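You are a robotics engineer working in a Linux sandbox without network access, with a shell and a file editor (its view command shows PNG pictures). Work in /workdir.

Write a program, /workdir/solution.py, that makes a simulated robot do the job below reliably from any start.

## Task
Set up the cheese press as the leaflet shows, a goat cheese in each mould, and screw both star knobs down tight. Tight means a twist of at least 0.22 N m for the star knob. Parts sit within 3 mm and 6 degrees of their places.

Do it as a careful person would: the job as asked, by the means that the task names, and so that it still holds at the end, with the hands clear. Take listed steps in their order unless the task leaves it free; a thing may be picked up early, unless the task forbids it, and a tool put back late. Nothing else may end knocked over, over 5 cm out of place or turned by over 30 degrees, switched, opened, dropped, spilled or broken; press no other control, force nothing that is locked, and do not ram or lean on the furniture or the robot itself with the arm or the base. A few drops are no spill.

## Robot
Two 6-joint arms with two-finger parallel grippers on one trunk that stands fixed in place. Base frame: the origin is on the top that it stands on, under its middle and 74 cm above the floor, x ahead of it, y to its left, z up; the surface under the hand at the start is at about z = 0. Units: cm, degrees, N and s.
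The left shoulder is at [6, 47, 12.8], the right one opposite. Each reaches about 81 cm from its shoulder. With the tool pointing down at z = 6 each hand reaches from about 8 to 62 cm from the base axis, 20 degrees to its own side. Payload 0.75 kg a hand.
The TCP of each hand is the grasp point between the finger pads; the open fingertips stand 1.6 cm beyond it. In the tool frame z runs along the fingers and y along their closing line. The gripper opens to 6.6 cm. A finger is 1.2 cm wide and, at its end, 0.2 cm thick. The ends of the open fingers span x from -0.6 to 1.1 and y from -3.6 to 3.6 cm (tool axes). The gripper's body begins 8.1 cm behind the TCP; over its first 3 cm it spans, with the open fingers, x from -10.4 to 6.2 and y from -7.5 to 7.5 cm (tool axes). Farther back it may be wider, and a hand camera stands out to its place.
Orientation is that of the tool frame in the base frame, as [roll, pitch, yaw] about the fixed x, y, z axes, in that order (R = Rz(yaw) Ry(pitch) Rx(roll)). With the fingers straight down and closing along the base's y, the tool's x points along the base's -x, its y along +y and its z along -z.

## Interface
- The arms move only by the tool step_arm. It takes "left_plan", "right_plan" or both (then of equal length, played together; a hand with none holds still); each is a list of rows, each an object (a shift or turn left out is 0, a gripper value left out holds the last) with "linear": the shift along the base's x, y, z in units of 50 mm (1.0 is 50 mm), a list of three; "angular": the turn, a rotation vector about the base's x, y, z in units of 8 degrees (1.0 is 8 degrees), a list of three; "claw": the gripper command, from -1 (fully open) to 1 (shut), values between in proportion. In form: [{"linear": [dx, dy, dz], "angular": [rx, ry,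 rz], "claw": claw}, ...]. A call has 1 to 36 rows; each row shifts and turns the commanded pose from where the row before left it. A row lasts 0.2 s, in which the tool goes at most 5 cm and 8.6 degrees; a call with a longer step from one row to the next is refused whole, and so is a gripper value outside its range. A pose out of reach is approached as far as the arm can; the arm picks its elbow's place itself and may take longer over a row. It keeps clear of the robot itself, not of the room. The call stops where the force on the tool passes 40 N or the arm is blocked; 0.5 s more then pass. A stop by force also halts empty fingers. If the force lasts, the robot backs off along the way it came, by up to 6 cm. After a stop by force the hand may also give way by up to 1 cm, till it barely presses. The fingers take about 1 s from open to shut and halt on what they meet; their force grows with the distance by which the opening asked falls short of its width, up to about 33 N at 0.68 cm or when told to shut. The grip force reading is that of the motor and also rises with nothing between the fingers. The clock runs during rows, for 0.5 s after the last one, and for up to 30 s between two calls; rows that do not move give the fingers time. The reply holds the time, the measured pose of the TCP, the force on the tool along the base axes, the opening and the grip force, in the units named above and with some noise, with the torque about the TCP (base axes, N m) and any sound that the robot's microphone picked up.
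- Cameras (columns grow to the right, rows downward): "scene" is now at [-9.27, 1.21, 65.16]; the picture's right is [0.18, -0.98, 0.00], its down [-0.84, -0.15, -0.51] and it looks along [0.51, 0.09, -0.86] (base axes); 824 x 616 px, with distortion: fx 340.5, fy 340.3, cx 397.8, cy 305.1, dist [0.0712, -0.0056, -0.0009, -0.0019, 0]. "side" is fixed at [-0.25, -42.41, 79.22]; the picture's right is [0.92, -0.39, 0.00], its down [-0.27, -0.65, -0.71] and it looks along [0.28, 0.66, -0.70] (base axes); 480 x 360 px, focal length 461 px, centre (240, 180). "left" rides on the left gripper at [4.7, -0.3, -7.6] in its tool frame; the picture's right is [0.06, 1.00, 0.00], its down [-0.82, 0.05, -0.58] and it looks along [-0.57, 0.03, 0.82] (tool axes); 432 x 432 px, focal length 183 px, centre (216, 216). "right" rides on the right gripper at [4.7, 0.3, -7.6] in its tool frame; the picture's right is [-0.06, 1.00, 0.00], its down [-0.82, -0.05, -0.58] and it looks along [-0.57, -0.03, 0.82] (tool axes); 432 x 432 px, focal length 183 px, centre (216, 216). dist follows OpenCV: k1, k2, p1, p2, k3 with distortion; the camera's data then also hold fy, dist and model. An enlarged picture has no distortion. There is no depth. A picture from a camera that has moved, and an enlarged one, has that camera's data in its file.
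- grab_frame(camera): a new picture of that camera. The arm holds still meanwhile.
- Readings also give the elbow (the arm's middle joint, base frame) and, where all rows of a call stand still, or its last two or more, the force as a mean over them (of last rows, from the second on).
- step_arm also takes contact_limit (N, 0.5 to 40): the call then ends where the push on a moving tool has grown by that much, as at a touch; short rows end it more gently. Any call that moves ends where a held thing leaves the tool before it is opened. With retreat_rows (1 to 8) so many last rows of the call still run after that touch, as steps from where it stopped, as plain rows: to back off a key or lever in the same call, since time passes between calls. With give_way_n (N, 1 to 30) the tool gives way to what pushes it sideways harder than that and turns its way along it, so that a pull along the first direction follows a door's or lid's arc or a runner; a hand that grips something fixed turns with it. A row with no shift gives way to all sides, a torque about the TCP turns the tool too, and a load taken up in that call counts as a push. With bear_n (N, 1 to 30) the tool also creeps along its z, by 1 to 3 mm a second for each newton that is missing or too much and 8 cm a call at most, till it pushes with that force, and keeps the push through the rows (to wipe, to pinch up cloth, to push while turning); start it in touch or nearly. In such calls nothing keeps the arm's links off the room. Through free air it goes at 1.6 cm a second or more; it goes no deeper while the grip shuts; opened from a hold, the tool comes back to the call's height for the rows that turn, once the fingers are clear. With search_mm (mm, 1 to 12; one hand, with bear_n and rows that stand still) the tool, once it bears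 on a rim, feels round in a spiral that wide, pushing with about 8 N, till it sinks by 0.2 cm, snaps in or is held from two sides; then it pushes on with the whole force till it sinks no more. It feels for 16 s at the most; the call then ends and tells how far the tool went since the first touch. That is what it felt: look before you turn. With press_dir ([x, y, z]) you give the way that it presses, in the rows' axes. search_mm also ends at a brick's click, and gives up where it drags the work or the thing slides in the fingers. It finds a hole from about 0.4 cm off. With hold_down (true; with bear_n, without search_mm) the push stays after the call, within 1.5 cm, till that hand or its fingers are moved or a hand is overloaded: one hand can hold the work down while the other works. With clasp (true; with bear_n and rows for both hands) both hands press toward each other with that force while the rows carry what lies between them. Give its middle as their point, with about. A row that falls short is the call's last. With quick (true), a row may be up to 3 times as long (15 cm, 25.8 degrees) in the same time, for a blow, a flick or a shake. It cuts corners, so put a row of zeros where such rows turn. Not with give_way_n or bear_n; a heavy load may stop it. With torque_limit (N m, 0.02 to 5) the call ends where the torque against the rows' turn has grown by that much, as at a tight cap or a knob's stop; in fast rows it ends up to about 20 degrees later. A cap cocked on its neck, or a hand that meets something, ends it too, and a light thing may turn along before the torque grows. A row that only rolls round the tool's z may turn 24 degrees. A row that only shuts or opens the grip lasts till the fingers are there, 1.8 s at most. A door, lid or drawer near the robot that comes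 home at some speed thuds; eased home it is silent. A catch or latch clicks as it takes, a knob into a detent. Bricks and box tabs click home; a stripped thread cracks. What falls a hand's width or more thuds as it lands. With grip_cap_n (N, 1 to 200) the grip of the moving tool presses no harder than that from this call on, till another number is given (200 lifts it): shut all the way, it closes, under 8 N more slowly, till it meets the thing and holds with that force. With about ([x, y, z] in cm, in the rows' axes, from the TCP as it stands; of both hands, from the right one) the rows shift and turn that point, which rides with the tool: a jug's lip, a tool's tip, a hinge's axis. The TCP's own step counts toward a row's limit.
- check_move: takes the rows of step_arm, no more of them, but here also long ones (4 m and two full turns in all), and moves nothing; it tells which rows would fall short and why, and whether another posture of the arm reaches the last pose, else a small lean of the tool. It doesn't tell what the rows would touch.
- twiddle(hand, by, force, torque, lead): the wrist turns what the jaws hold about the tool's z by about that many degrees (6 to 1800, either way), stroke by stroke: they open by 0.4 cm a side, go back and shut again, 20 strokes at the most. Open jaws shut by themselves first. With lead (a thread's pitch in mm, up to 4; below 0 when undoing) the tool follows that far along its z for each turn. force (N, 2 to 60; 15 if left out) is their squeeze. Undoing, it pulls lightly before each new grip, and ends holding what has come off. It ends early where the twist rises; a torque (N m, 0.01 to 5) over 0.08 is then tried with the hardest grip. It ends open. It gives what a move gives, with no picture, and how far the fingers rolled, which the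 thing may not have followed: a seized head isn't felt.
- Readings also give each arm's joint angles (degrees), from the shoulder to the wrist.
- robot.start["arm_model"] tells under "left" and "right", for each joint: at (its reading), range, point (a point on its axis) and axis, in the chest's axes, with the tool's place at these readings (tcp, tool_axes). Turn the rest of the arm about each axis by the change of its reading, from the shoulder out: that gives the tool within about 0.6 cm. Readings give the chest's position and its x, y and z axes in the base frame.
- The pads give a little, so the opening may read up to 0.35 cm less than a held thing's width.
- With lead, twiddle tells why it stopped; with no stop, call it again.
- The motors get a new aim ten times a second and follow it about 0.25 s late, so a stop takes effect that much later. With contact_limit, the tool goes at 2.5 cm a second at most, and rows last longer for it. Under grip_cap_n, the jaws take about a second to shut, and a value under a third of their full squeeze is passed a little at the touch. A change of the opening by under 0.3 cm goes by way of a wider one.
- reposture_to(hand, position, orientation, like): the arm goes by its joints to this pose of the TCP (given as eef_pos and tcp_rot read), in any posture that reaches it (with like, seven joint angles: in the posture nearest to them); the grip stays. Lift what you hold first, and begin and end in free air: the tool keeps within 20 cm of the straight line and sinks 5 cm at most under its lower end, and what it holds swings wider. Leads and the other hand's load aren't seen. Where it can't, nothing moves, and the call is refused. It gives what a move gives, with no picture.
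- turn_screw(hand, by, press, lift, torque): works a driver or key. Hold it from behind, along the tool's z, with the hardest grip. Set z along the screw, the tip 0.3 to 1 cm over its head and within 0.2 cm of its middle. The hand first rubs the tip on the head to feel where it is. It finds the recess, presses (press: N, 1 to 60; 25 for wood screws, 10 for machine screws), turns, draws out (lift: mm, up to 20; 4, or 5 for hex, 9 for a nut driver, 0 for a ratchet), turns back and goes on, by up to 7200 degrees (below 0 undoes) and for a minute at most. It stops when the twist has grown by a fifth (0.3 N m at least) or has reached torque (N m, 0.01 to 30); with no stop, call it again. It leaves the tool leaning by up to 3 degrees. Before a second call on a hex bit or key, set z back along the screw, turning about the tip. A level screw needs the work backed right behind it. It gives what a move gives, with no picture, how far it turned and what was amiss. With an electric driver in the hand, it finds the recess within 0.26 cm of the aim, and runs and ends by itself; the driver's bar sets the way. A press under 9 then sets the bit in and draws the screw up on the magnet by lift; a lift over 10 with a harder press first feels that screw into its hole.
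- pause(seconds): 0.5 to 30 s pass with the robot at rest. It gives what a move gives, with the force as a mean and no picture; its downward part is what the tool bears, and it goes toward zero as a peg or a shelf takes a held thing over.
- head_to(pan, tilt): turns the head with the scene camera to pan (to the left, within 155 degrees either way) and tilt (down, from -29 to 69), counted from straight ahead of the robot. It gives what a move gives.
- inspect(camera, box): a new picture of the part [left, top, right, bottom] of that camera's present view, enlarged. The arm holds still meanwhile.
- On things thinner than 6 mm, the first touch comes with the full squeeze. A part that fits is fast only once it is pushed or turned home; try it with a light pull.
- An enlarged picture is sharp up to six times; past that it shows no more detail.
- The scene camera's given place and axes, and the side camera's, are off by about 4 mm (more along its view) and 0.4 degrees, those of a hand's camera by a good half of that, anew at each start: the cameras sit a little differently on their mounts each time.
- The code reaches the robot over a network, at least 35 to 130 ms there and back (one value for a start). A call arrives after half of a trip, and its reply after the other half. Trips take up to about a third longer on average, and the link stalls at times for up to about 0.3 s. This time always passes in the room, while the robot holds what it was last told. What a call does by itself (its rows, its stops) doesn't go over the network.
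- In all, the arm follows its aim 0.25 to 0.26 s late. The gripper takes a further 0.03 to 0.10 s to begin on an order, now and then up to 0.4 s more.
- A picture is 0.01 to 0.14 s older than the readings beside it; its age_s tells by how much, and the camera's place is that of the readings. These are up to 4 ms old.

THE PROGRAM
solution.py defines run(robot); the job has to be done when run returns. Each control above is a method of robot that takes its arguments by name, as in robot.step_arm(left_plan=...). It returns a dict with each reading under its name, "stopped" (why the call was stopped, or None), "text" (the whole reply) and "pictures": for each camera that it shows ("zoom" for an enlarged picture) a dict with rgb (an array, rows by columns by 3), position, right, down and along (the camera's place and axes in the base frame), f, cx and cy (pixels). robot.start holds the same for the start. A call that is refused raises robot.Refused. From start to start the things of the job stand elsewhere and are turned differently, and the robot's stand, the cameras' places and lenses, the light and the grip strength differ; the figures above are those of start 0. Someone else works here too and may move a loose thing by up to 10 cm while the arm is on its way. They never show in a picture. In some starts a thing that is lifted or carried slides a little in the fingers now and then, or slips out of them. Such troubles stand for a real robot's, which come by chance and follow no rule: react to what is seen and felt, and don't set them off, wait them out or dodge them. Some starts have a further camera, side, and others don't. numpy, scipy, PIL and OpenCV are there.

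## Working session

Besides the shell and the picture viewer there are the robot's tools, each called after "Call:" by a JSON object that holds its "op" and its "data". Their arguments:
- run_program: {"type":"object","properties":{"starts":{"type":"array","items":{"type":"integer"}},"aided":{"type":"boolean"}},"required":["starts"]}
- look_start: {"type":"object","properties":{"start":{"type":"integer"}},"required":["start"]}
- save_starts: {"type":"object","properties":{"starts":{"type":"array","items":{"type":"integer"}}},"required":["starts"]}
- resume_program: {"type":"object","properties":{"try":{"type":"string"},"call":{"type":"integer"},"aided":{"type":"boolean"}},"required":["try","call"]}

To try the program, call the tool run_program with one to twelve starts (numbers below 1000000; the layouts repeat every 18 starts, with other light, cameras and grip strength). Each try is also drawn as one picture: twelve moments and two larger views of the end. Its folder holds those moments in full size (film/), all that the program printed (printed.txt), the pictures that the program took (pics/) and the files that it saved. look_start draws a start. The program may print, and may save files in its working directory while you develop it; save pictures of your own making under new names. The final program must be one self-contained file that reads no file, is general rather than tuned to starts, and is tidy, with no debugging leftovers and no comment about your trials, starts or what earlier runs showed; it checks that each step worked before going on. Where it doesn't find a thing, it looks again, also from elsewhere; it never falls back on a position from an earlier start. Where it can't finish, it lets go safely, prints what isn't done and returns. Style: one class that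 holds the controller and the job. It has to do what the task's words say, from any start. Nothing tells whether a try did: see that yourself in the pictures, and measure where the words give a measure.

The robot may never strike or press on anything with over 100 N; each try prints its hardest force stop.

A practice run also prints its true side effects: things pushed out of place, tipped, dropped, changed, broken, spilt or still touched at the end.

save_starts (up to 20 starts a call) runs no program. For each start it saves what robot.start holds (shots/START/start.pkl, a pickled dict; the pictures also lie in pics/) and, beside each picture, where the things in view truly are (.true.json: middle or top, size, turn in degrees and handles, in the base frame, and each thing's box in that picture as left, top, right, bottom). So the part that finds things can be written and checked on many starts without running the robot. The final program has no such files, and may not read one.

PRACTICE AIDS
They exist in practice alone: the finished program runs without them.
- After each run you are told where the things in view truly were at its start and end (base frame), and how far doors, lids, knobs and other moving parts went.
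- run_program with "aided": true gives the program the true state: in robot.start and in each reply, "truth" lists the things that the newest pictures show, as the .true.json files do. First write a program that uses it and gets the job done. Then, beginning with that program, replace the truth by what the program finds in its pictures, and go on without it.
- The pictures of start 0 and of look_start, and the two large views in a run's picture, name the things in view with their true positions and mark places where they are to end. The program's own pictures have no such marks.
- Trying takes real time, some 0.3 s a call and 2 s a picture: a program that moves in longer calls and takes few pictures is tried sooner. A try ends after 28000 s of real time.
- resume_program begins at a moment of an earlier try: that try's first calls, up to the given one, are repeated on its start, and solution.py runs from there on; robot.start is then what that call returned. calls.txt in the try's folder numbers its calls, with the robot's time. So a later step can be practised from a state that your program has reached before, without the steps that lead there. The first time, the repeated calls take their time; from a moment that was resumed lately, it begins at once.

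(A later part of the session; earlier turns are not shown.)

```bash
cd /workdir && cat src/b_arm.py && cat src/z_dev.py && cat build.py
```

```text
# ---------------------------------------------------------------- the arms

JOINTS = [0, 1, 3, 4, 5, 6]
# How far an arm may differ from its readings: the joints' zeros, the sag of three joints, the arm's place and lean.
ARM_SPREAD = np.r_[[2.0, 2.0, 2.5, 3.5, 3.5, 3.5], [0.7, 1.5, 0.7], [0.5, 0.5, 0.4, 0.3, 0.3]]


def new_arm(name, model, chest):
    axes = np.array(model['axis'], float)[JOINTS]
    tool = pose(model['tcp'])
    tool[:3, :3] = Rotation.from_matrix(np.array(model['tool_axes']).T).as_matrix()
    points = np.array(model['point'], float)[JOINTS]
    return Record(name=name, axes=axes / np.linalg.norm(axes, axis=1, keepdims=True), points=points, chest=pose(chest),
                  tool=tool, at=np.array(model['at'], float)[JOINTS], limits=np.array(model['range'], float)[JOINTS],
                  shoulder=points[1] + chest, wrist=put(inv(tool), points[4]), errors=np.zeros(len(ARM_SPREAD)),
                  doubt=np.diag(ARM_SPREAD ** 2), local=np.zeros(6), lead=np.zeros(6), mount=None, calibrated=False,
                  held=None, grip=None)


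def chain(arm, q):
    """The tool's pose as it is read at these joint angles, and each joint's axis and place."""
    T, axes, points = arm.chest, [], []
    for axis, point, angle in zip(arm.axes, arm.points, q - arm.at):
        axes.append(T[:3, :3] @ axis)
        points.append(T[:3, :3] @ point + T[:3, 3])
        step = pose(turn=axis * angle)
        step[:3, 3] = point - step[:3, :3] @ point
        T = T @ step
    return T @ arm.tool, np.array(axes), np.array(points)


def model_pose(arm, q, e):
    """Where the tool is when the joints read q, if the arm's errors are e."""
    T, axes, points = chain(arm, q)

    def load(joint, place):
        lever = (place - points[joint]) / 30
        return lever[0] * axes[joint, 1] - lever[1] * axes[joint, 0]
    sag = [0, e[6] * (load(1, points[2]) + load(1, points[4])), e[7] * load(2, points[4]), 0, e[8] * load(4, T[:3, 3]), 0]
    return moved(chain(arm, q + e[:6] + sag)[0], np.r_[e[9:], 0], points[0])


def true_pose(arm, q=None):
    """Where the tool truly is, now or at these joint readings."""
    return moved(model_pose(arm, arm.q if q is None else q, arm.errors), arm.local)


def learn(arm, q, seen):
    """Updates the arm's errors from the pose in which its tool was seen to be at these joint readings."""
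    prior, doubt = arm.errors, arm.doubt + np.diag((0.01 * ARM_SPREAD) ** 2)
    for _ in range(2):
        expected = model_pose(arm, q, arm.errors)
        H = np.stack([gap(expected, model_pose(arm, q, arm.errors + 0.01 * e)) * 100 for e in np.eye(len(prior))], 1)
        gain = doubt @ H.T @ np.linalg.inv(H @ doubt @ H.T + np.diag(np.square([0.15] * 3 + [0.3] * 3)))
        arm.errors = prior + gain @ (gap(expected, seen) + H @ (arm.errors - prior))
    arm.doubt = doubt - gain @ H @ doubt
    arm.local = gap(model_pose(arm, q, arm.errors), seen)


def joints_for(arm, goal, q, as_read=False):
    """The joint readings, near q, that bring the tool to the goal; None where it is out of reach."""
    q = np.array(q, float)
    for _ in range(14):
        T, axes, points = chain(arm, q)
        miss = gap(T if as_read else true_pose(arm, q), goal)
        if norm(miss[:3]) < 0.003 and norm(miss[3:]) < 0.015:
            return q
        J = np.c_[np.radians(np.cross(axes, T[:3, 3] - points)), axes].T
        step = np.linalg.solve(J.T @ J + 1e-5 * np.eye(6), J.T @ miss)
        q = q + step * min(1, 30 / np.abs(step).max())
        if not as_read:
            q = np.clip(q, arm.limits[:, 0] + (3, 3, 24, 3, 3, 3), arm.limits[:, 1] - 3)
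    return None


def posture_for(arm, goal):
    """A first guess at the joint angles for a pose with the fingers pointing down."""
    way = put(goal, arm.wrist) - arm.shoulder
    heading = np.degrees(np.arctan2(way[1], way[0]))
    q = np.array([heading * arm.axes[0, 2], 10, 80, 0, 90, wrap(yaw_of(goal) - heading - 180) * -arm.axes[0, 2]])
    return q


def play_of(arm, q):
    """By how much each joint trails its command through friction, and by how much through the arm's weight."""
    lever = norm((chain(arm, q)[0][:3, 3] - arm.shoulder)[:2])
    return np.array([0.09, 0.016 * lever, 0.3, 0.08, 0.12, 0.05]), np.array([0, 0.022 * lever, 0, 0, 0, 0])


# ---------------------------------------------------------------- the hand and the room that it needs

TIP, PAD_X = 1.55, 0.3
# Cross-sections of a finger in the tool frame: z, least and greatest x, thickness.
FINGER = np.array([(-7.4, -2.3, 2.9, 2.6), (-5.5, -2.3, 2.9, 2.6), (-3.4, -1.2, 2.7, 1.9), (-1.0, -0.7, 1.7, 1.1),
                   (TIP, -0.25, 0.9, 0.22)])


def slab(x0, x1, y, front, back):
    """Points on the front and back of a box in the tool frame."""
    return [(u, v, z) for z, pitch in ((front, 1), (back, 2.5)) for u in np.linspace(x0, x1, int((x1 - x0) / pitch) + 2)
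            for v in np.linspace(-y, y, int(2 * y / pitch) + 2)]


BODY = np.array(slab(-3.3, 3.3, 3.9, -7.4, -11) + slab(-2.45, 2.45, 7.4, -7.4, -11) + slab(3.4, 6.3, 0.99, -6.6, -9)
                + slab(-11.2, -3.3, 2.45, -9.3, -15) + slab(-2.9, 2.9, 2.9, -15, -20))


def finger_points(opening, side, z):
    x0, x1, thick = (np.interp(z, FINGER[:, 0], column) for column in FINGER[:, 1:].T)
    return np.vstack([np.c_[x, side * (opening / 2 + y), z] for x in (x0, (x0 + x1) / 2, x1) for y in (0 * thick, thick)])


def hand_points(opening):
    z = np.linspace(FINGER[0, 0], TIP, 12)
    return np.vstack([BODY, finger_points(opening, -1, z), finger_points(opening, 1, z)])


def part_points(kind):
    return np.vstack([np.c_[s.rim * k, np.full(len(s.rim), z)][::1 if s.half else 3]
                      for s in SHAPES[kind] if s.solid for z in (s.z0, s.z1) for k in (0.5, 1)])


def cover(view, points):
    """Marks what lies between these points as hidden."""
    hull = cv2.convexHull(np.clip(project(view, points), -9000, 9000).astype(np.int32))
    cv2.fillConvexPoly(view.free, hull, 0)
    cv2.polylines(view.free, [hull], True, 0, int(3 + view.f / 80))


def mask_hand(view, opening):
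    """Marks what the fingers and their rail cover in a view whose world is the tool's frame."""
    for side in (-1, 1):
        cover(view, finger_points(opening, side, FINGER[1:, 0]))
    cover(view, [(-6, y, z) for z in (-5.6, -7.3) for y in (-15, 15)])


def mask_part(view, part):
    for s in SHAPES[part.kind]:
        points = put(part.T, np.vstack([np.c_[s.rim, np.full(len(s.rim), z)] for z in (s.z0, s.z1)]))
        cover(view, points[(points - view.T[:3, 3]) @ view.T[:3, 2] > 1])


def clearances(points, parts):
    """For each solid of the parts and each set of points, how far they are apart. Height above counts threefold."""
    rows = []
    for part in parts:
        gaps, tops = beside(part, points)
        room = np.hypot(np.maximum(gaps, 0), 3 * np.maximum(points[..., 2] - tops[:, None, None], 0)).min(2)
        rows.append(room.min(0) if part.kind == 'leaflet' else room)
    return np.vstack(rows)


def lifts(points, parts, margin):
    """By how much each set of points has to rise to pass over the table and the parts."""
    need = 1.0 - points[..., 2]
    for part in parts:
        gaps, tops = beside(part, points)
        need = np.maximum(need, np.where(gaps < margin, tops[:, None, None] + 1.4 - points[..., 2], 0).max(0))
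    return np.maximum(need.max(1), 0)


def arch(heights):
    """The lowest curve without dips that lies over these heights."""
    n = len(heights)
    curve = np.array(heights, float)
    for i in range(n):
        for j in range(i + 2, n):
            curve[i:j + 1] = np.maximum(curve[i:j + 1], np.linspace(heights[i], heights[j], j - i + 1))
    return curve


# For each kind: its width between the pads, and the heights above its foot of the fingertips and of the pinch.
GRIPS = {'plate': (6.2, 0.5, 0.8), 'mould': (5.2, 3.9, 4.7), 'cheese': (4.3, 2.8, 3.3), 'follower': (1.7, 2.1, 2.9),
         'bar': (3.4, 0.3, 0.9), 'collar': (2.8, 0.12, 0.45), 'spring': (1.8, 1.6, 2.4), 'knob': (3.8, 1.0, 1.8)}


def grip_of(kind, lean, side=0):
    """The tool's pose in the frame of a part that it holds, leaning about the closing line and sideways."""
    _, tips, pinch = GRIPS[kind]
    T = pose((0, 0, pinch), (side, 0, 0)) @ pose(turn=(0, 180 + lean, 0)) @ pose((-PAD_X, 0, pinch - tips - TIP))
    ends = put(T, [(x, y * GRIPS[kind][0] / 2, TIP) for x in FINGER[-1, 1:3] for y in (-1, 1)])
    return shifted(T, (0, 0, tips - ends[:, 2].min()))


def upright(T, place):
    """The pose at this place that stands upright and faces the way that T does."""
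    return pose(place, (0, 0, yaw_of(T)))


# ---- development only
import pickle, glob, os, traceback, time
np.set_printoptions(precision=2, suppress=True, linewidth=200)


class Counter:
    def __init__(self, robot):
        self._r, self.n, self.last, self.start, self.Refused = robot, 0, robot.start, robot.start, robot.Refused
        self.truth = {}

    def __getattr__(self, name):
        f = getattr(self._r, name)

        def call(**kw):
            self.n += 1
            r = f(**kw)
            if 'clock' in r:
                self.last = r
            if name in ('twiddle',) or r.get('stopped') or 'ound' in r.get('text', ''):
                print('     <%d %s: %s>' % (self.n, name, ' | '.join(l for l in r['text'].split('\n') if not l.startswith(('left_', 'right_', 'chest', 'head')))))
            if r.get('truth'):
                self.truth = r['truth']
            return r
        return call


def _log(self, *a):
    print('%4d %4.0f' % (self.robot.n, self.robot.last['clock']), *a, flush=True)


def _draw(self, views, parts):
    os.makedirs('ov', exist_ok=True)
    ims = []
    for view in views:
        im = np.clip((view.rgb / 255) ** 0.8 * 255, 0, 255).astype(np.uint8)
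        im[view.free == 0] = im[view.free == 0] * 0.75
        for p in parts:
            l = outline(view, p, parts)
            if len(l.P):
                off, cl = nearest_edges(view, p.kind, l, 2)
                for (u, v), o, c in zip(l.uv, off, cl):
                    cv2.circle(im, (int(u * 16), int(v * 16)), 10, (0, 255, 0) if c > 0 and abs(o) < .9 else (255, 0, 255), -1, cv2.LINE_AA, 4)
        ims.append(im)
    k = 0
    while os.path.exists('ov/%04d_%d.jpg' % (self.robot.n, k)):
        k += 1
    cv2.imwrite('ov/%04d_%d.jpg' % (self.robot.n, k), np.hstack(ims)[..., ::-1], [1, 90])
    pickle.dump(dict(views=[dict(T=v.T, f=v.f, centre=v.centre) for v in views], parts=[(p.kind, p.T, p.state) for p in parts], clock=self.robot.last['clock'], truth=self.robot.truth,
                     arms=[dict(vars(a)) for a in self.arms]), open('ov/%04d_%d.pkl' % (self.robot.n, k), 'wb'))


def _key(r):
    return '%.1f_%.2f_%.2f' % (r['clock'], r['left_eef_pos'][0], r['right_eef_pos'][0])


def _checkpoint(self, tag):
    self.note(self.robot.pause(seconds=0.5))
    os.makedirs('ck', exist_ok=True)
    pickle.dump((self.robot.n, self.robot.last['clock'], self.robot.last['left_eef_pos'] + self.robot.last['right_eef_pos'], {k: v for k, v in vars(self).items() if k != 'robot'}), open('ck/%04d.pkl' % self.robot.n, 'wb'))
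    self.log('======== checkpoint', tag)
    if tag == STOP_AT:
        raise SystemExit


def _record(self, arm, *a):
    with open('plays.pkl', 'ab') as f:
        pickle.dump((self.robot.n, arm.name, *a, arm.q, play_of(arm, arm.q), arm.held and arm.held.kind, self.robot.last[arm.name + '_contact_force']), f)


CheesePress.record = _record
CheesePress.log, CheesePress.draw, CheesePress.checkpoint = _log, _draw, _checkpoint


def run(robot):
    robot = Counter(robot)
    job = CheesePress(robot)
    try:
        if robot.start['clock'] > 0:
            here = np.array(robot.start['left_eef_pos'] + robot.start['right_eef_pos'])
            cks = [pickle.load(open(f, 'rb')) for f in sorted(glob.glob('/workdir/runs/*/ck/*.pkl'))]
            n, _, _, state = min(cks, key=lambda c: abs(c[1] - robot.start['clock']) * .1 + np.abs(here - c[2]).sum())
            vars(job).update(state)
            robot.n = n
            for old, new in zip(job.slots, new_slots()):
                old.T, old.mouth, old.drop = new.T, new.mouth, new.drop
            job.note(robot.start)
        job.work()
    except SystemExit:
        pass
    except Exception:
        print(traceback.format_exc())
    print('END', robot.n, robot.last['clock'], '\n' * 1500)
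import sys
src=''.join(open('/workdir/src/'+f).read() for f in ('a_vision.py','a2_find.py','b_arm.py','c_job.py'))
if sys.argv[1:2]==['final']:
    src=''.join(l for l in src.splitlines(True) if '# DBG' not in l)
else:
    src+=open('/workdir/src/z_dev.py').read()+'\nSTOP_AT = %r\n'%(sys.argv[1] if sys.argv[1:] else None)
open('/workdir/solution.py','w').write(src); compile(src,'solution.py','exec')
```

```bash
cd /workdir && cat src/a_vision.py src/a2_find.py
```

```text
"""Sets up the cheese press: plate, moulds, cheeses, followers, bar, collars, springs, collars and knobs.

The parts are found by fitting their outlines to the pictures. The same fits tell where each hand truly is
and how a part lies in the fingers. Lengths are in cm, angles in degrees; a pose is a 4 x 4 matrix.
"""
import itertools
from types import SimpleNamespace as Record

import cv2
import numpy as np
from scipy.spatial.transform import Rotation

# ---------------------------------------------------------------- poses


def pose(place=(0, 0, 0), turn=(0, 0, 0)):
    """The pose with this origin and rotation vector."""
    T = np.eye(4)
    T[:3, :3] = cv2.Rodrigues(np.radians(np.array(turn, float)))[0]
    T[:3, 3] = place
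    return T


def inv(T):
    return np.linalg.inv(T)


def put(T, points):
    return np.asarray(points, float) @ T[:3, :3].T + T[:3, 3]


def shifted(T, step):
    return pose(step) @ T


def moved(T, step, about=None):
    """T after a shift step[:3] and a turn step[3:] about its own origin or a given point."""
    about = T[:3, 3] if about is None else about
    return pose(about + step[:3], step[3:]) @ pose(-about) @ T


def gap(A, B):
    """The shift and turn that take A to B."""
    return np.r_[B[:3, 3] - A[:3, 3], Rotation.from_matrix(B[:3, :3] @ A[:3, :3].T).as_rotvec(degrees=True)]


def norm(v):
    return float(np.linalg.norm(v))


def yaw_of(T):
    return float(np.degrees(np.arctan2(T[1, 0], T[0, 0])))


def tilt_of(T):
    return float(np.degrees(np.arccos(np.clip(T[2, 2], -1, 1))))


def wrap(angle, period=360):
    return (angle + period / 2) % period - period / 2


# ---------------------------------------------------------------- the shapes of the parts


def prism(rim, z0, z1, bevel, **more):
    """An upright solid with this outline. Its edges are drawn a little inside where they are rounded."""
    along = np.roll(rim, -1, 0) - np.roll(rim, 1, 0)
    along /= np.linalg.norm(along, axis=1, keepdims=True)
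    fields = dict(bore=0, sign=1, lines=True, feet=True, creases=True, solid=True, weight=1.0)
    return Record(rim=rim, out=along[:, ::-1] * [1, -1], z0=z0, z1=z1, inset=0.29 * bevel, **{**fields, **more})


def disc(r, z0, z1, x=0.0, bevel=0.0, lobe=0.0, **more):
    a = np.linspace(0, 2 * np.pi, 72 if lobe else int(np.clip(24 * r, 24, 56)), endpoint=False)
    radius = r + lobe * np.cos(6 * a)
    rim = np.c_[x + radius * np.cos(a), radius * np.sin(a)]
    return prism(rim, z0, z1, bevel, **{'x': x, 'r': r, 'half': None, 'lines': not lobe, **more})


def block(hx, hy, z0, z1, x=0.0, bevel=0.0, **more):
    u = np.linspace(-1, 1, max(5, int(2.2 * hx)) + 2)[1:-1] * hx
    v = np.linspace(-1, 1, max(5, int(3.0 * hy)) + 2)[1:-1] * hy
    sides = [np.c_[u, 0 * u - hy], np.c_[0 * v + hx, v], np.c_[-u, 0 * u + hy], np.c_[0 * v - hx, -v]]
    solid = prism(np.vstack(sides) + [x, 0], z0, z1, bevel, x=x, r=None, half=(hx, hy), lines=False, **more)
    solid.out = np.vstack([np.tile(n, (len(s), 1)) for s, n in zip(sides, [(0, -1), (1, 0), (0, 1), (-1, 0)])])
    return solid


def ring(r, z, x=0.0, **more):
    """The rim of a hole or a face: an edge without a solid."""
    return disc(r, z, z, x, solid=False, lines=False, feet=False, **{'sign': 0, **more})


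def flat(corners, z):
    """A chain of edges at the height z, drawn with its solid on the left."""
    sides = [np.linspace(a, b, int(3 * norm(np.subtract(b, a))) + 9)[1:-1] for a, b in zip(corners, corners[1:])]
    chain = prism(np.vstack(sides), z, z, 0, x=0, r=None, solid=False, lines=False, feet=False)
    chain.out = np.vstack([np.tile((s[1] - s[0])[::-1] * [1, -1] / norm(s[1] - s[0]), (len(s), 1)) for s in sides])
    return chain


BASE_TOP, ROD_X, ROD_TOP, POCKET_X, OPEN = 2.35, 13.5, 18.6, 6.6, 6.6
STAIRS = [*range(13), 14, 16, 19, 23, 28, 35]
SHAPES = {
    'base': [block(16, 5.5, 0, BASE_TOP, bevel=0.28, creases=False)]
    + [disc(0.385, 3.0, 16.2, s * ROD_X, sign=0, feet=False, creases=False, weight=0.3) for s in (-1, 1)]
    + [disc(0.385, 16.2, ROD_TOP - 0.1, s * ROD_X, sign=0, feet=False, creases=False) for s in (-1, 1)],
    'plate': [block(11, 3.1, 0, 1.08)] + [ring(2.66, 1.08, k * POCKET_X) for k in (-1, 0, 1)]
    + [block(0.25, 1.4, 1.0, 3.0, s * 10.75, bevel=0.1, feet=False, weight=0.0) for s in (-1, 1)],
    'mould': [disc(2.6, 0, 5.6, bore=2.4, sign=0, bevel=0.05, creases=False), ring(2.37, 5.6, sign=1)],
    'cheese': [disc(2.15, 0, 3.8, bevel=0.2, sign=0)],
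    'follower': [disc(2.25, 0, 0.75, bevel=0.15, creases=False), disc(0.85, 0.75, 4, bevel=0.1, feet=False)],
    'bar': [block(15.5, 1.7, 0, 1.56)] + [ring(0.46, 1.56, s * ROD_X, weight=1.6) for s in (-1, 1)],
    'collar': [disc(1.39, 0, 0.75, bevel=0.05, creases=False), ring(0.45, 0.75)],
    'spring': [disc(0.88, 0, 3.5, bevel=0.15, creases=False), ring(0.58, 3.4)],
    'knob': [disc(1.75, 1.35, 2.22, lobe=0.19, bevel=0.1, creases=False), disc(0.8, 0, 1.3, weight=0.0)],
    'board': [block(12.5, 4.28, 0, 1.12, bevel=0.3, creases=False)],
    'turret': [disc(11, 0, 2.5, weight=0.0), disc(6.5, 2.5, 16, weight=0.0)],
    'trunk': [disc(5, 0, 4, weight=0.0), disc(2.5, 4, 60, weight=0.0)],
    'leaflet': [block(10, 60, 0, z1, 10 + 0.5 * z0, weight=0.0) for z0, z1 in zip(STAIRS, STAIRS[1:])],
    'fingers': [flat([(1.25, 0.35), (0.85, 1.55), (-0.2, 1.55), (-0.9, -3.1)], s * OPEN / 2) for s in (-1, 1)],
}
# The mix of log red, green and blue in which a part stands out, and the contrast that makes a clear edge.
TINTS = {
    'base': ((1, -0.6, -0.4), 0.10), 'bar': ((1, -0.6, -0.4), 0.10), 'plate': ((-1, 0.8, 0.2), 0.25),
    'mould': ((-0.3, -0.4, -0.3), 0.12), 'cheese': ((1, 0.3, -1), 0.2), 'follower': ((0.4, 0.6, -1), 0.3),
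    'collar': ((-0.4, -0.4, -0.2), 0.2), 'knob': ((-0.4, -0.4, -0.2), 0.2), 'spring': ((1, -1, 0), 0.3),
    'board': ((-1, 0, 1), 0.3), 'fingers': ((-0.4, -0.4, -0.2), 0.3),
}
SYMMETRY = {'base': 180, 'plate': 180, 'bar': 180, 'board': 180, 'knob': 60}


def new_part(kind, T):
    return Record(kind=kind, T=T, state='loose', score=0.0)


def height(kind):
    return max(s.z1 for s in SHAPES[kind])


def edges_of(part, eye):
    """Points on the edges that face the eye: place, tangent, outward direction, sign and weight of each."""
    eye = put(inv(part.T), eye)
    rows = []

    def add(points, tangent, out, sign, weight, keep):
        n = len(points)
        rows.append(np.c_[points, np.broadcast_to(tangent, (n, 3)), np.broadcast_to(out, (n, 3)),
                          np.broadcast_to(sign, n), np.broadcast_to(weight, n)][keep])

    for s in SHAPES[part.kind]:
        if not s.weight:
            continue
        n = len(s.rim)
        facing = ((eye[:2] - s.rim) * s.out).sum(1) > 0
        tangent = np.c_[-s.out[:, 1], s.out[:, 0], np.zeros(n)]
        for z, up in ((s.z1, 1), (s.z0, -1))[:1 + s.feet]:
            face = (eye[2] - z) * up > 0
            points = np.c_[s.rim - s.inset * s.out, np.full(n, z - up * s.inset)]
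            if not s.solid:
                add(points, tangent, np.c_[s.out, np.zeros(n)], s.sign, s.weight, np.full(n, face or not s.r))
                continue
            out = np.c_[s.out, np.full(n, up)]
            add(points, tangent, out, s.sign, s.weight, facing != face)
            add(points, tangent, out, 0, 0.4 * s.weight, facing & face & s.creases)
        way = eye[:2] - (s.x, 0)
        if s.lines and norm(way) > 1.05 * s.r:
            z = np.linspace(s.z0, s.z1, int(np.clip(5 * (s.z1 - s.z0), 3, 14)) + 2)[1:-1]
            for side in (-1, 1):
                a = np.arctan2(way[1], way[0]) + side * np.arccos(s.r / norm(way))
                out = np.array([np.cos(a), np.sin(a), 0])
                add(np.outer(z, (0, 0, 1)) + s.r * out + (s.x, 0, 0), (0, 0, 1), out, s.sign, s.weight, z == z)
    E = np.vstack(rows)
    R = part.T[:3, :3]
    return np.c_[put(part.T, E[:, :3]), E[:, 3:6] @ R.T, E[:, 6:9] @ R.T, E[:, 9:]]


def hides(part, points, eye, margin):
    """Which of the points the part, grown by the margin, hides from the eye."""
    back = inv(part.T)
    P = put(back, points)
    D = put(back, eye) - P
    D[np.abs(D) < 1e-6] = 1e-6
    hidden = np.zeros(len(P), bool)
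    for s in SHAPES[part.kind]:
        if not s.solid:
            continue
        Q = P - (s.x, 0, 0)
        slack = margin - s.inset
        spans = [(2, s.z0 - min(slack, 0), s.z1 + min(slack, 0))]
        if s.half:
            spans += [(k, -s.half[k] - slack, s.half[k] + slack) for k in (0, 1)]
        t0, t1 = np.zeros(len(P)), np.ones(len(P))
        for k, low, high in spans:
            a, b = (low - Q[:, k]) / D[:, k], (high - Q[:, k]) / D[:, k]
            t0, t1 = np.maximum(t0, np.minimum(a, b)), np.minimum(t1, np.maximum(a, b))
        hit = t0 < t1
        if s.r:
            def off(t):
                return np.hypot(Q[:, 0] + t * D[:, 0], Q[:, 1] + t * D[:, 1])
            nearest = -(Q[:, :2] * D[:, :2]).sum(1) / (D[:, :2] ** 2).sum(1)
            hit &= (off(np.clip(nearest, t0, t1)) < s.r + slack) & (np.maximum(off(t0), off(t1)) > s.bore - slack)
        hidden |= hit
    return hidden


# ---------------------------------------------------------------- pictures


def new_view(picture):
    """A picture with its camera; the pose's axes are the picture's right, its down and the line of sight."""
    u, _, vt = np.linalg.svd(np.array([picture['right'], picture['down'], picture['along']], float).T)
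    T = pose(picture['position'])
    T[:3, :3] = u @ vt
    rgb = cv2.GaussianBlur(np.asarray(picture['rgb'], np.float32), (0, 0), 0.8)
    return Record(T=T, f=picture['f'], centre=np.array([picture['cx'], picture['cy']]) - 0.5, rgb=rgb,
                  log=np.log(rgb + 12), free=np.ones(rgb.shape[:2], np.uint8))


def project(view, points):
    q = (np.asarray(points, float) - view.T[:3, 3]) @ view.T[:3, :3]
    return q[..., :2] / np.maximum(q[..., 2:], 0.1) * view.f + view.centre


def on_level(view, pixels, z):
    """Where the lines of sight of these pixels meet the height z."""
    pixels = np.asarray(pixels, float)
    rays = np.concatenate([(pixels - view.centre) / view.f, np.ones(pixels.shape[:-1] + (1,))], -1) @ view.T[:3, :3].T
    return view.T[:3, 3] + rays * ((z - view.T[2, 3]) / np.minimum(rays[..., 2:], -1e-3))


def sample(image, pixels):
    """The image's values at a two-dimensional array of places."""
    pixels = np.clip(pixels, -9, 9999).astype(np.float32)
    return cv2.remap(image, pixels[..., 0], pixels[..., 1], cv2.INTER_LINEAR, borderMode=cv2.BORDER_REPLICATE)


def in_view(view, pixels, border=3):
    h, w = view.free.shape
    u, v = np.rint(np.clip(pixels, -9, 9999)).astype(int).T
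    inside = (u >= border) & (u < w - border) & (v >= border) & (v < h - border)
    return (inside & (view.free[np.clip(v, 0, h - 1), np.clip(u, 0, w - 1)] > 0)).T


def outline(view, part, others=()):
    """The edge points of a part that the view shows, with their pixels and outward normals in the picture."""
    eye = view.T[:3, 3]
    E = edges_of(part, eye)
    E = E[in_view(view, project(view, E[:, :3])) & ((E[:, :3] - eye) @ view.T[:3, 2] > 1)]
    for other in others:
        if len(E):
            E = E[~hides(other, E[:, :3], eye, -0.04 if other is part else 0.12)]
    P = E[:, :3]
    uv = project(view, P)
    along = project(view, P + 0.01 * E[:, 3:6]) - uv
    n = along[:, ::-1] * [1, -1] / (np.linalg.norm(along, axis=1, keepdims=True) + 1e-9)
    n *= np.where(((project(view, P + 0.01 * E[:, 6:9]) - uv) * n).sum(1) < 0, -1, 1)[:, None]
    return Record(P=P, uv=uv, n=n, sign=E[:, 9], weight=E[:, 10])


def contrast(view, kind, line, at, width):
    """How clear an edge there is at each of the places tried for each point of the outline: up to 1."""
    mix, clear = TINTS[kind]
    step = sample(view.log, at - width * line.n[:, None]) - sample(view.log, at + width * line.n[:, None])
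    signed = np.clip(step @ np.float32(mix) / clear, -0.5, 1)
    step = np.abs(step)
    any_way = np.minimum(np.maximum(np.maximum(step[..., 0], step[..., 1]), step[..., 2]) / 0.16, 1) * 1.3 - 0.3
    return np.where(line.sign[:, None] > 0, signed, any_way) * in_view(view, at, 0)


def search(view, parts, others, reach, about, budget=500):
    """The common motion of the parts, within reach in each of six ways, that lays them best on the view's edges.

    It gives the motion as a pose, and the match of the outlines there.
    """
    lines = [(p.kind, outline(view, p, others)) for p in parts]
    stride = 1 + sum(len(line.P) for _, line in lines) // 300
    lines = [(kind, Record(**{k: v[::stride] for k, v in vars(line).items()})) for kind, line in lines if len(line.P) > 3]
    motion, reach = np.eye(4), np.array(reach, float)
    if not lines:
        return motion, 0.0
    ways = np.flatnonzero(reach)
    reach = reach[ways]
    while True:
        flows = []
        for _, line in lines:
            line.uv = project(view, put(motion, line.P))
            flows.append(np.stack([project(view, put(moved(motion, 0.01 * np.eye(6)[k], about), line.P)) - line.uv
                                   for k in ways], 1) * 100)
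        pace = np.sqrt(np.median((np.vstack(flows) ** 2).sum(2), 0)) + 1e-6
        width = 1.3
        while np.prod(2 * np.ceil(reach * pace / width) + 1) > budget:
            width *= 1.15
        axes = [np.linspace(-r, r, 2 * int(np.ceil(r * p / width)) + 1) for r, p in zip(reach, pace)]
        steps = np.stack(np.meshgrid(*axes), -1).reshape(-1, len(ways))
        total = sum(line.weight @ contrast(view, kind, line, line.uv[:, None] + steps @ flow, max(1.5, 0.8 * width))
                    for (kind, line), flow in zip(lines, flows)) / max(sum(line.weight.sum() for _, line in lines), 12)
        step = np.zeros(6)
        step[ways] = steps[(total - 0.02 * ((steps / reach) ** 2).sum(1)).argmax()]
        motion = moved(motion, step, about)
        if width < 1.6:
            return motion, float(total.max())
        reach = np.minimum(0.7 * reach, 1.4 * width / pace)


def nearest_edges(view, kind, line, reach):
    """For each point of the outline, how far along its normal the picture's edge lies, and how clear it is."""
    s = np.arange(-reach - 1.5, reach + 1.6, 0.5)
    at = line.uv[:, None] + s[:, None] * line.n[:, None]
    side = (line.n[:, ::-1] * [1, -1])[:, None]
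    profile = (sample(view.rgb, at - side) + sample(view.rgb, at) + sample(view.rgb, at + side)) / 3
    slope = np.linalg.norm(profile[:, 3:-1] - profile[:, 1:-3], axis=2)
    log = np.log(profile + 12)
    step = log[:, :-6] - log[:, 6:]
    mix, clear = TINTS[kind]
    clarity = np.where(line.sign[:, None] > 0, step @ np.float32(mix) / clear, np.abs(step).max(2) / 0.12)
    a, b, c = slope[:, :-2], slope[:, 1:-1], slope[:, 2:]
    merit = (b >= a) & (b >= c) & (clarity > 0.3)
    merit = merit * np.sqrt(b * np.clip(clarity, 0, 1.5)) * np.exp(-0.7 * (s[3:-3] / reach) ** 2)
    pick = np.arange(len(merit)), merit.argmax(1)
    a, b, c = a[pick], b[pick], c[pick]
    offset = s[3:-3][pick[1]] + np.clip(0.25 * (a - c) / np.minimum(a - 2 * b + c, -1e-3), -0.5, 0.5)
    return offset, np.clip(clarity[pick], 0, 1) * (merit[pick] > 0)


def fit(views, parts, others=(), camera=None, reaches=(4, 2.5, 2)):
    """Moves parts, and the views' common camera, till the outlines lie on the pictures' edges.

    parts holds (part, spread) pairs; a spread gives the six standard deviations of its pose, as camera does.
    Each part gets a score: the share of its outline that was found.
    """
    spreads = np.concatenate([np.zeros(6) if camera is None else camera] + [s for _, s in parts]).astype(float)
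    free = spreads > 0
    total = np.zeros(len(spreads))
    for reach in reaches:
        A, residuals, sigmas, weights, owners, shown = [], [], [], [], [], []
        for view in views:
            eye, R = view.T[:3, 3], view.T[:3, :3]
            for k, (part, _) in enumerate(parts):
                line = outline(view, part, others)
                if not len(line.P):
                    continue
                offset, clarity = nearest_edges(view, part.kind, line, reach)
                q = (line.P - eye) @ R
                scale = view.f / q[:, 2]
                g = np.c_[line.n, -(line.n * q[:, :2]).sum(1) / q[:, 2]] * scale[:, None] @ R.T
                rows = np.zeros((len(g), len(spreads)))
                rows[:, :6] = -np.c_[g, np.radians(np.cross(line.P - eye, g))]
                rows[:, 6 * k + 6:6 * k + 12] = np.c_[g, np.radians(np.cross(line.P - part.T[:3, 3], g))]
                A.append(rows[:, free])
                residuals.append(offset)
                sigmas.append(np.hypot(0.35, 0.012 * scale))
                weights.append(line.weight * clarity)
                shown.append(line.weight)
                owners.append(np.full(len(g), k))
        for part, _ in parts:
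            part.score = part.shown = 0.0
        if not A:
            return
        A, (r, sigma, weight, owner, shown) = np.vstack(A), map(np.concatenate, (residuals, sigmas, weights, owners, shown))
        x = np.zeros(free.sum())
        for softness in np.linspace(reach / 2, 0, 6) if free.any() else ():
            w = weight / (1 + ((r - A @ x) / (1.3 * sigma + softness)) ** 2) ** 2 / (2 * sigma) ** 2
            x = np.linalg.solve((A.T * w) @ A + np.diag(spreads[free] ** -2.0),
                                A.T @ (w * r) - total[free] / spreads[free] ** 2)
        step = np.zeros(len(spreads))
        step[free] = x
        total += step
        for view in views:
            view.T = moved(view.T, step[:6])
        found = np.minimum(2 * weight, shown) * (np.abs(r - A @ x) < 0.3 + 1.5 * sigma)
        for k, (part, _) in enumerate(parts):
            part.T = moved(part.T, step[6 * k + 6:6 * k + 12])
            part.shown = float(shown[owner == k].sum())
            part.score = float(found[owner == k].sum() / max(part.shown, 12))


def on_table(kind, spread):
    """The spread of a part that stands on a level surface."""
    return np.array([spread, spread, 0, 0, 0, (kind in SYMMETRY) * spread * (30 if kind == 'knob' else 5)])


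def settle_on(view, part, others, reach, turn=0.0):
    """Slides and turns a standing part to where the view shows it; gives the match of its outline."""
    turn = 30 if part.kind == 'knob' else turn * (part.kind in SYMMETRY)
    motion, match = search(view, [part], others, (reach, reach, 0, 0, 0, turn), part.T[:3, 3], 1500 if turn else 500)
    part.T = motion @ part.T
    return match


# ---------------------------------------------------------------- finding parts anywhere on the table

CELL = 0.25
TABLE = np.stack(np.meshgrid(np.arange(0, 60, CELL), np.arange(-34, 60, CELL), indexing='ij'), -1)
# Colours against the table's, in log units: brightness, red over green, yellow over blue.
HUE_AXES = np.float32([(1 / 6, 1 / 6, 1 / 6), (1, -1, 0), (0.5, 0.5, -1)])
HUES = {'table': (0, 0, 0), 'wood': (-0.12, 0.16, 0.24), 'teal': (-0.15, -0.5, -0.43), 'grey': (-0.33, -0.07, -0.15),
        'cream': (0.2, -0.04, -0.02), 'yellow': (-0.1, 0.11, 0.55), 'red': (-0.33, 0.54, 0.16),
        'blue': (-0.18, -0.29, -0.49)}
# For each kind, in the order of search: its colour, and the height at which that fills its footprint.
LOOKS = {'base': ('wood', BASE_TOP), 'plate': ('teal', 1), 'bar': ('wood', 1.2), 'board': ('blue', 1), 'mould': ('grey', 5.6),
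         'cheese': ('cream', 3.8), 'follower': ('yellow', 0.75), 'spring': ('red', 1.8), 'knob': ('grey', 1.9),
         'collar': ('grey', 0.5)}


def likeness(views, kind, foot):
    """A map of the table that tells where the views show the kind's colour at the kind's height."""
    colour, z = LOOKS[kind]
    share, count = np.zeros((2,) + TABLE.shape[:2], np.float32)
    for view in views:
        pixels = project(view, np.dstack([TABLE, np.full(share.shape, foot + z)]))
        shown = in_view(view, pixels, 0)
        if shown.sum() > 100:
            hues = sample(view.log, pixels)[shown] @ HUE_AXES.T
            hues -= np.median(hues[::7], 0)
            bare = (np.abs(hues) < (0.2, 0.05, 0.06)).all(1)
            plane = np.c_[TABLE[shown], np.ones(len(hues))]
            hues[:, 0] -= plane @ np.linalg.lstsq(plane[bare][::7], hues[bare][::7, 0], rcond=None)[0]
            votes = {name: 1 / (((hues - np.float32(hue)) ** 2).sum(1) + 0.002) ** 2 for name, hue in HUES.items()}
            share[shown] += votes[colour] / sum(votes.values())
            count += shown
    return share / np.maximum(count, 1)


def stencil(kind, yaw):
    """Weights that sum a map over the kind's footprint, less a band around it."""
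    solid = SHAPES[kind][0]
    n = int(np.abs(solid.rim).max() * 1.1 / CELL) + 6
    grid = np.stack(np.meshgrid(*[np.arange(-n, n + 1) * CELL] * 2, indexing='ij'), -1) @ pose(turn=(0, 0, yaw))[:2, :2]
    outside = (np.abs(grid) - solid.half).max(2) if solid.half else np.linalg.norm(grid, axis=2) - solid.r
    inner, band = outside < -0.1, (outside > 0.3) & (outside < 1.1)
    return np.float32(inner / inner.sum() - 0.7 * band / band.sum())


def candidates(views, kind, foot):
    """The likeliest places for parts of this kind, with how well the colours fit there."""
    share = likeness(views, kind, foot)
    yaws = np.arange(0, 180, 4) if SHAPES[kind][0].half else [0]
    maps = np.stack([cv2.filter2D(share, -1, stencil(kind, yaw), borderType=cv2.BORDER_CONSTANT) for yaw in yaws])
    best = maps.max(0)
    for _ in range(3 if len(yaws) > 1 else 14):
        cell = np.unravel_index(best.argmax(), best.shape)
        if best[cell] < 0.12:
            return
        yield new_part(kind, pose((*TABLE[cell], foot), (0, 0, yaws[maps[:, cell[0], cell[1]].argmax()]))), best[cell]
        best[np.linalg.norm(TABLE - TABLE[cell], axis=2) < 2.5] = 0


def beside(part, points):
    """For each solid of a standing part and each point, the level distance between them, and the solids' tops."""
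    P = put(inv(part.T), points)
    gaps, tops = [], []
    for s in SHAPES[part.kind]:
        if s.solid:
            Q = np.abs(P[..., :2] - (s.x, 0))
            gaps.append(np.linalg.norm(np.maximum(Q - s.half, 0), axis=-1) if s.half else np.linalg.norm(Q, axis=-1) - s.r)
            tops.append(part.T[2, 3] + s.z1)
    return np.array(gaps), np.array(tops)


def overlaps(a, b):
    """Whether two parts would fill the same space."""
    return any(((gaps < 0.01) & (tops > p.T[2, 3] + 0.3)[:, None]).any() and q.T[2, 3] < p.T[2, 3] + height(p.kind) - 0.3
               for p, q in ((a, b), (b, a))
               for gaps, tops in [beside(q, put(p.T, np.c_[0.8 * SHAPES[p.kind][0].rim, np.zeros(len(SHAPES[p.kind][0].rim))]))])


def stand(part, others):
    """Sets a part on the board where it is over it, else on the table."""
    raised = any(o.kind == 'board' and beside(o, part.T[:3, 3])[0][0] < 0.01 for o in others)
    part.T[2, 3] = raised * height('board')


def find_parts(views, wanted, known, least=0.55):
    """Up to the wanted number of each kind, apart from the parts that are known already."""
    found = []
    for kind in filter(wanted.get, LOOKS):
        around, tried = known + found, []
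        feet = (height('board'), 0) if kind == 'cheese' else (0,)
        for part, colour in (pair for foot in feet for pair in candidates(views, kind, foot)):
            sure = [p for merit, p in tried if merit > 0.78]
            if len(sure) >= wanted[kind]:
                break
            if any(overlaps(part, other) for other in around + sure):
                continue
            clearest = max(views, key=lambda view: len(outline(view, part).P))
            for _ in feet:
                stand(part, around)
                match = settle_on(clearest, part, around + [part], 0.9, 4)
            if match > 0.4 and not any(overlaps(part, other) for other in around + sure):
                fit(views, [(part, on_table(kind, 0.3))], around + [part], reaches=(4, 2.5))
                tried.append((0.6 * part.score + 0.25 * match + 0.15 * colour, part))
        for merit, part in sorted(tried, key=lambda pair: -pair[0]):
            room = sum(p.kind == kind for p in found) < wanted[kind] and not any(overlaps(part, p) for p in found)
            if room and merit > least - 0.15 * (kind == 'board'):
                found.append(part)
    return found
```

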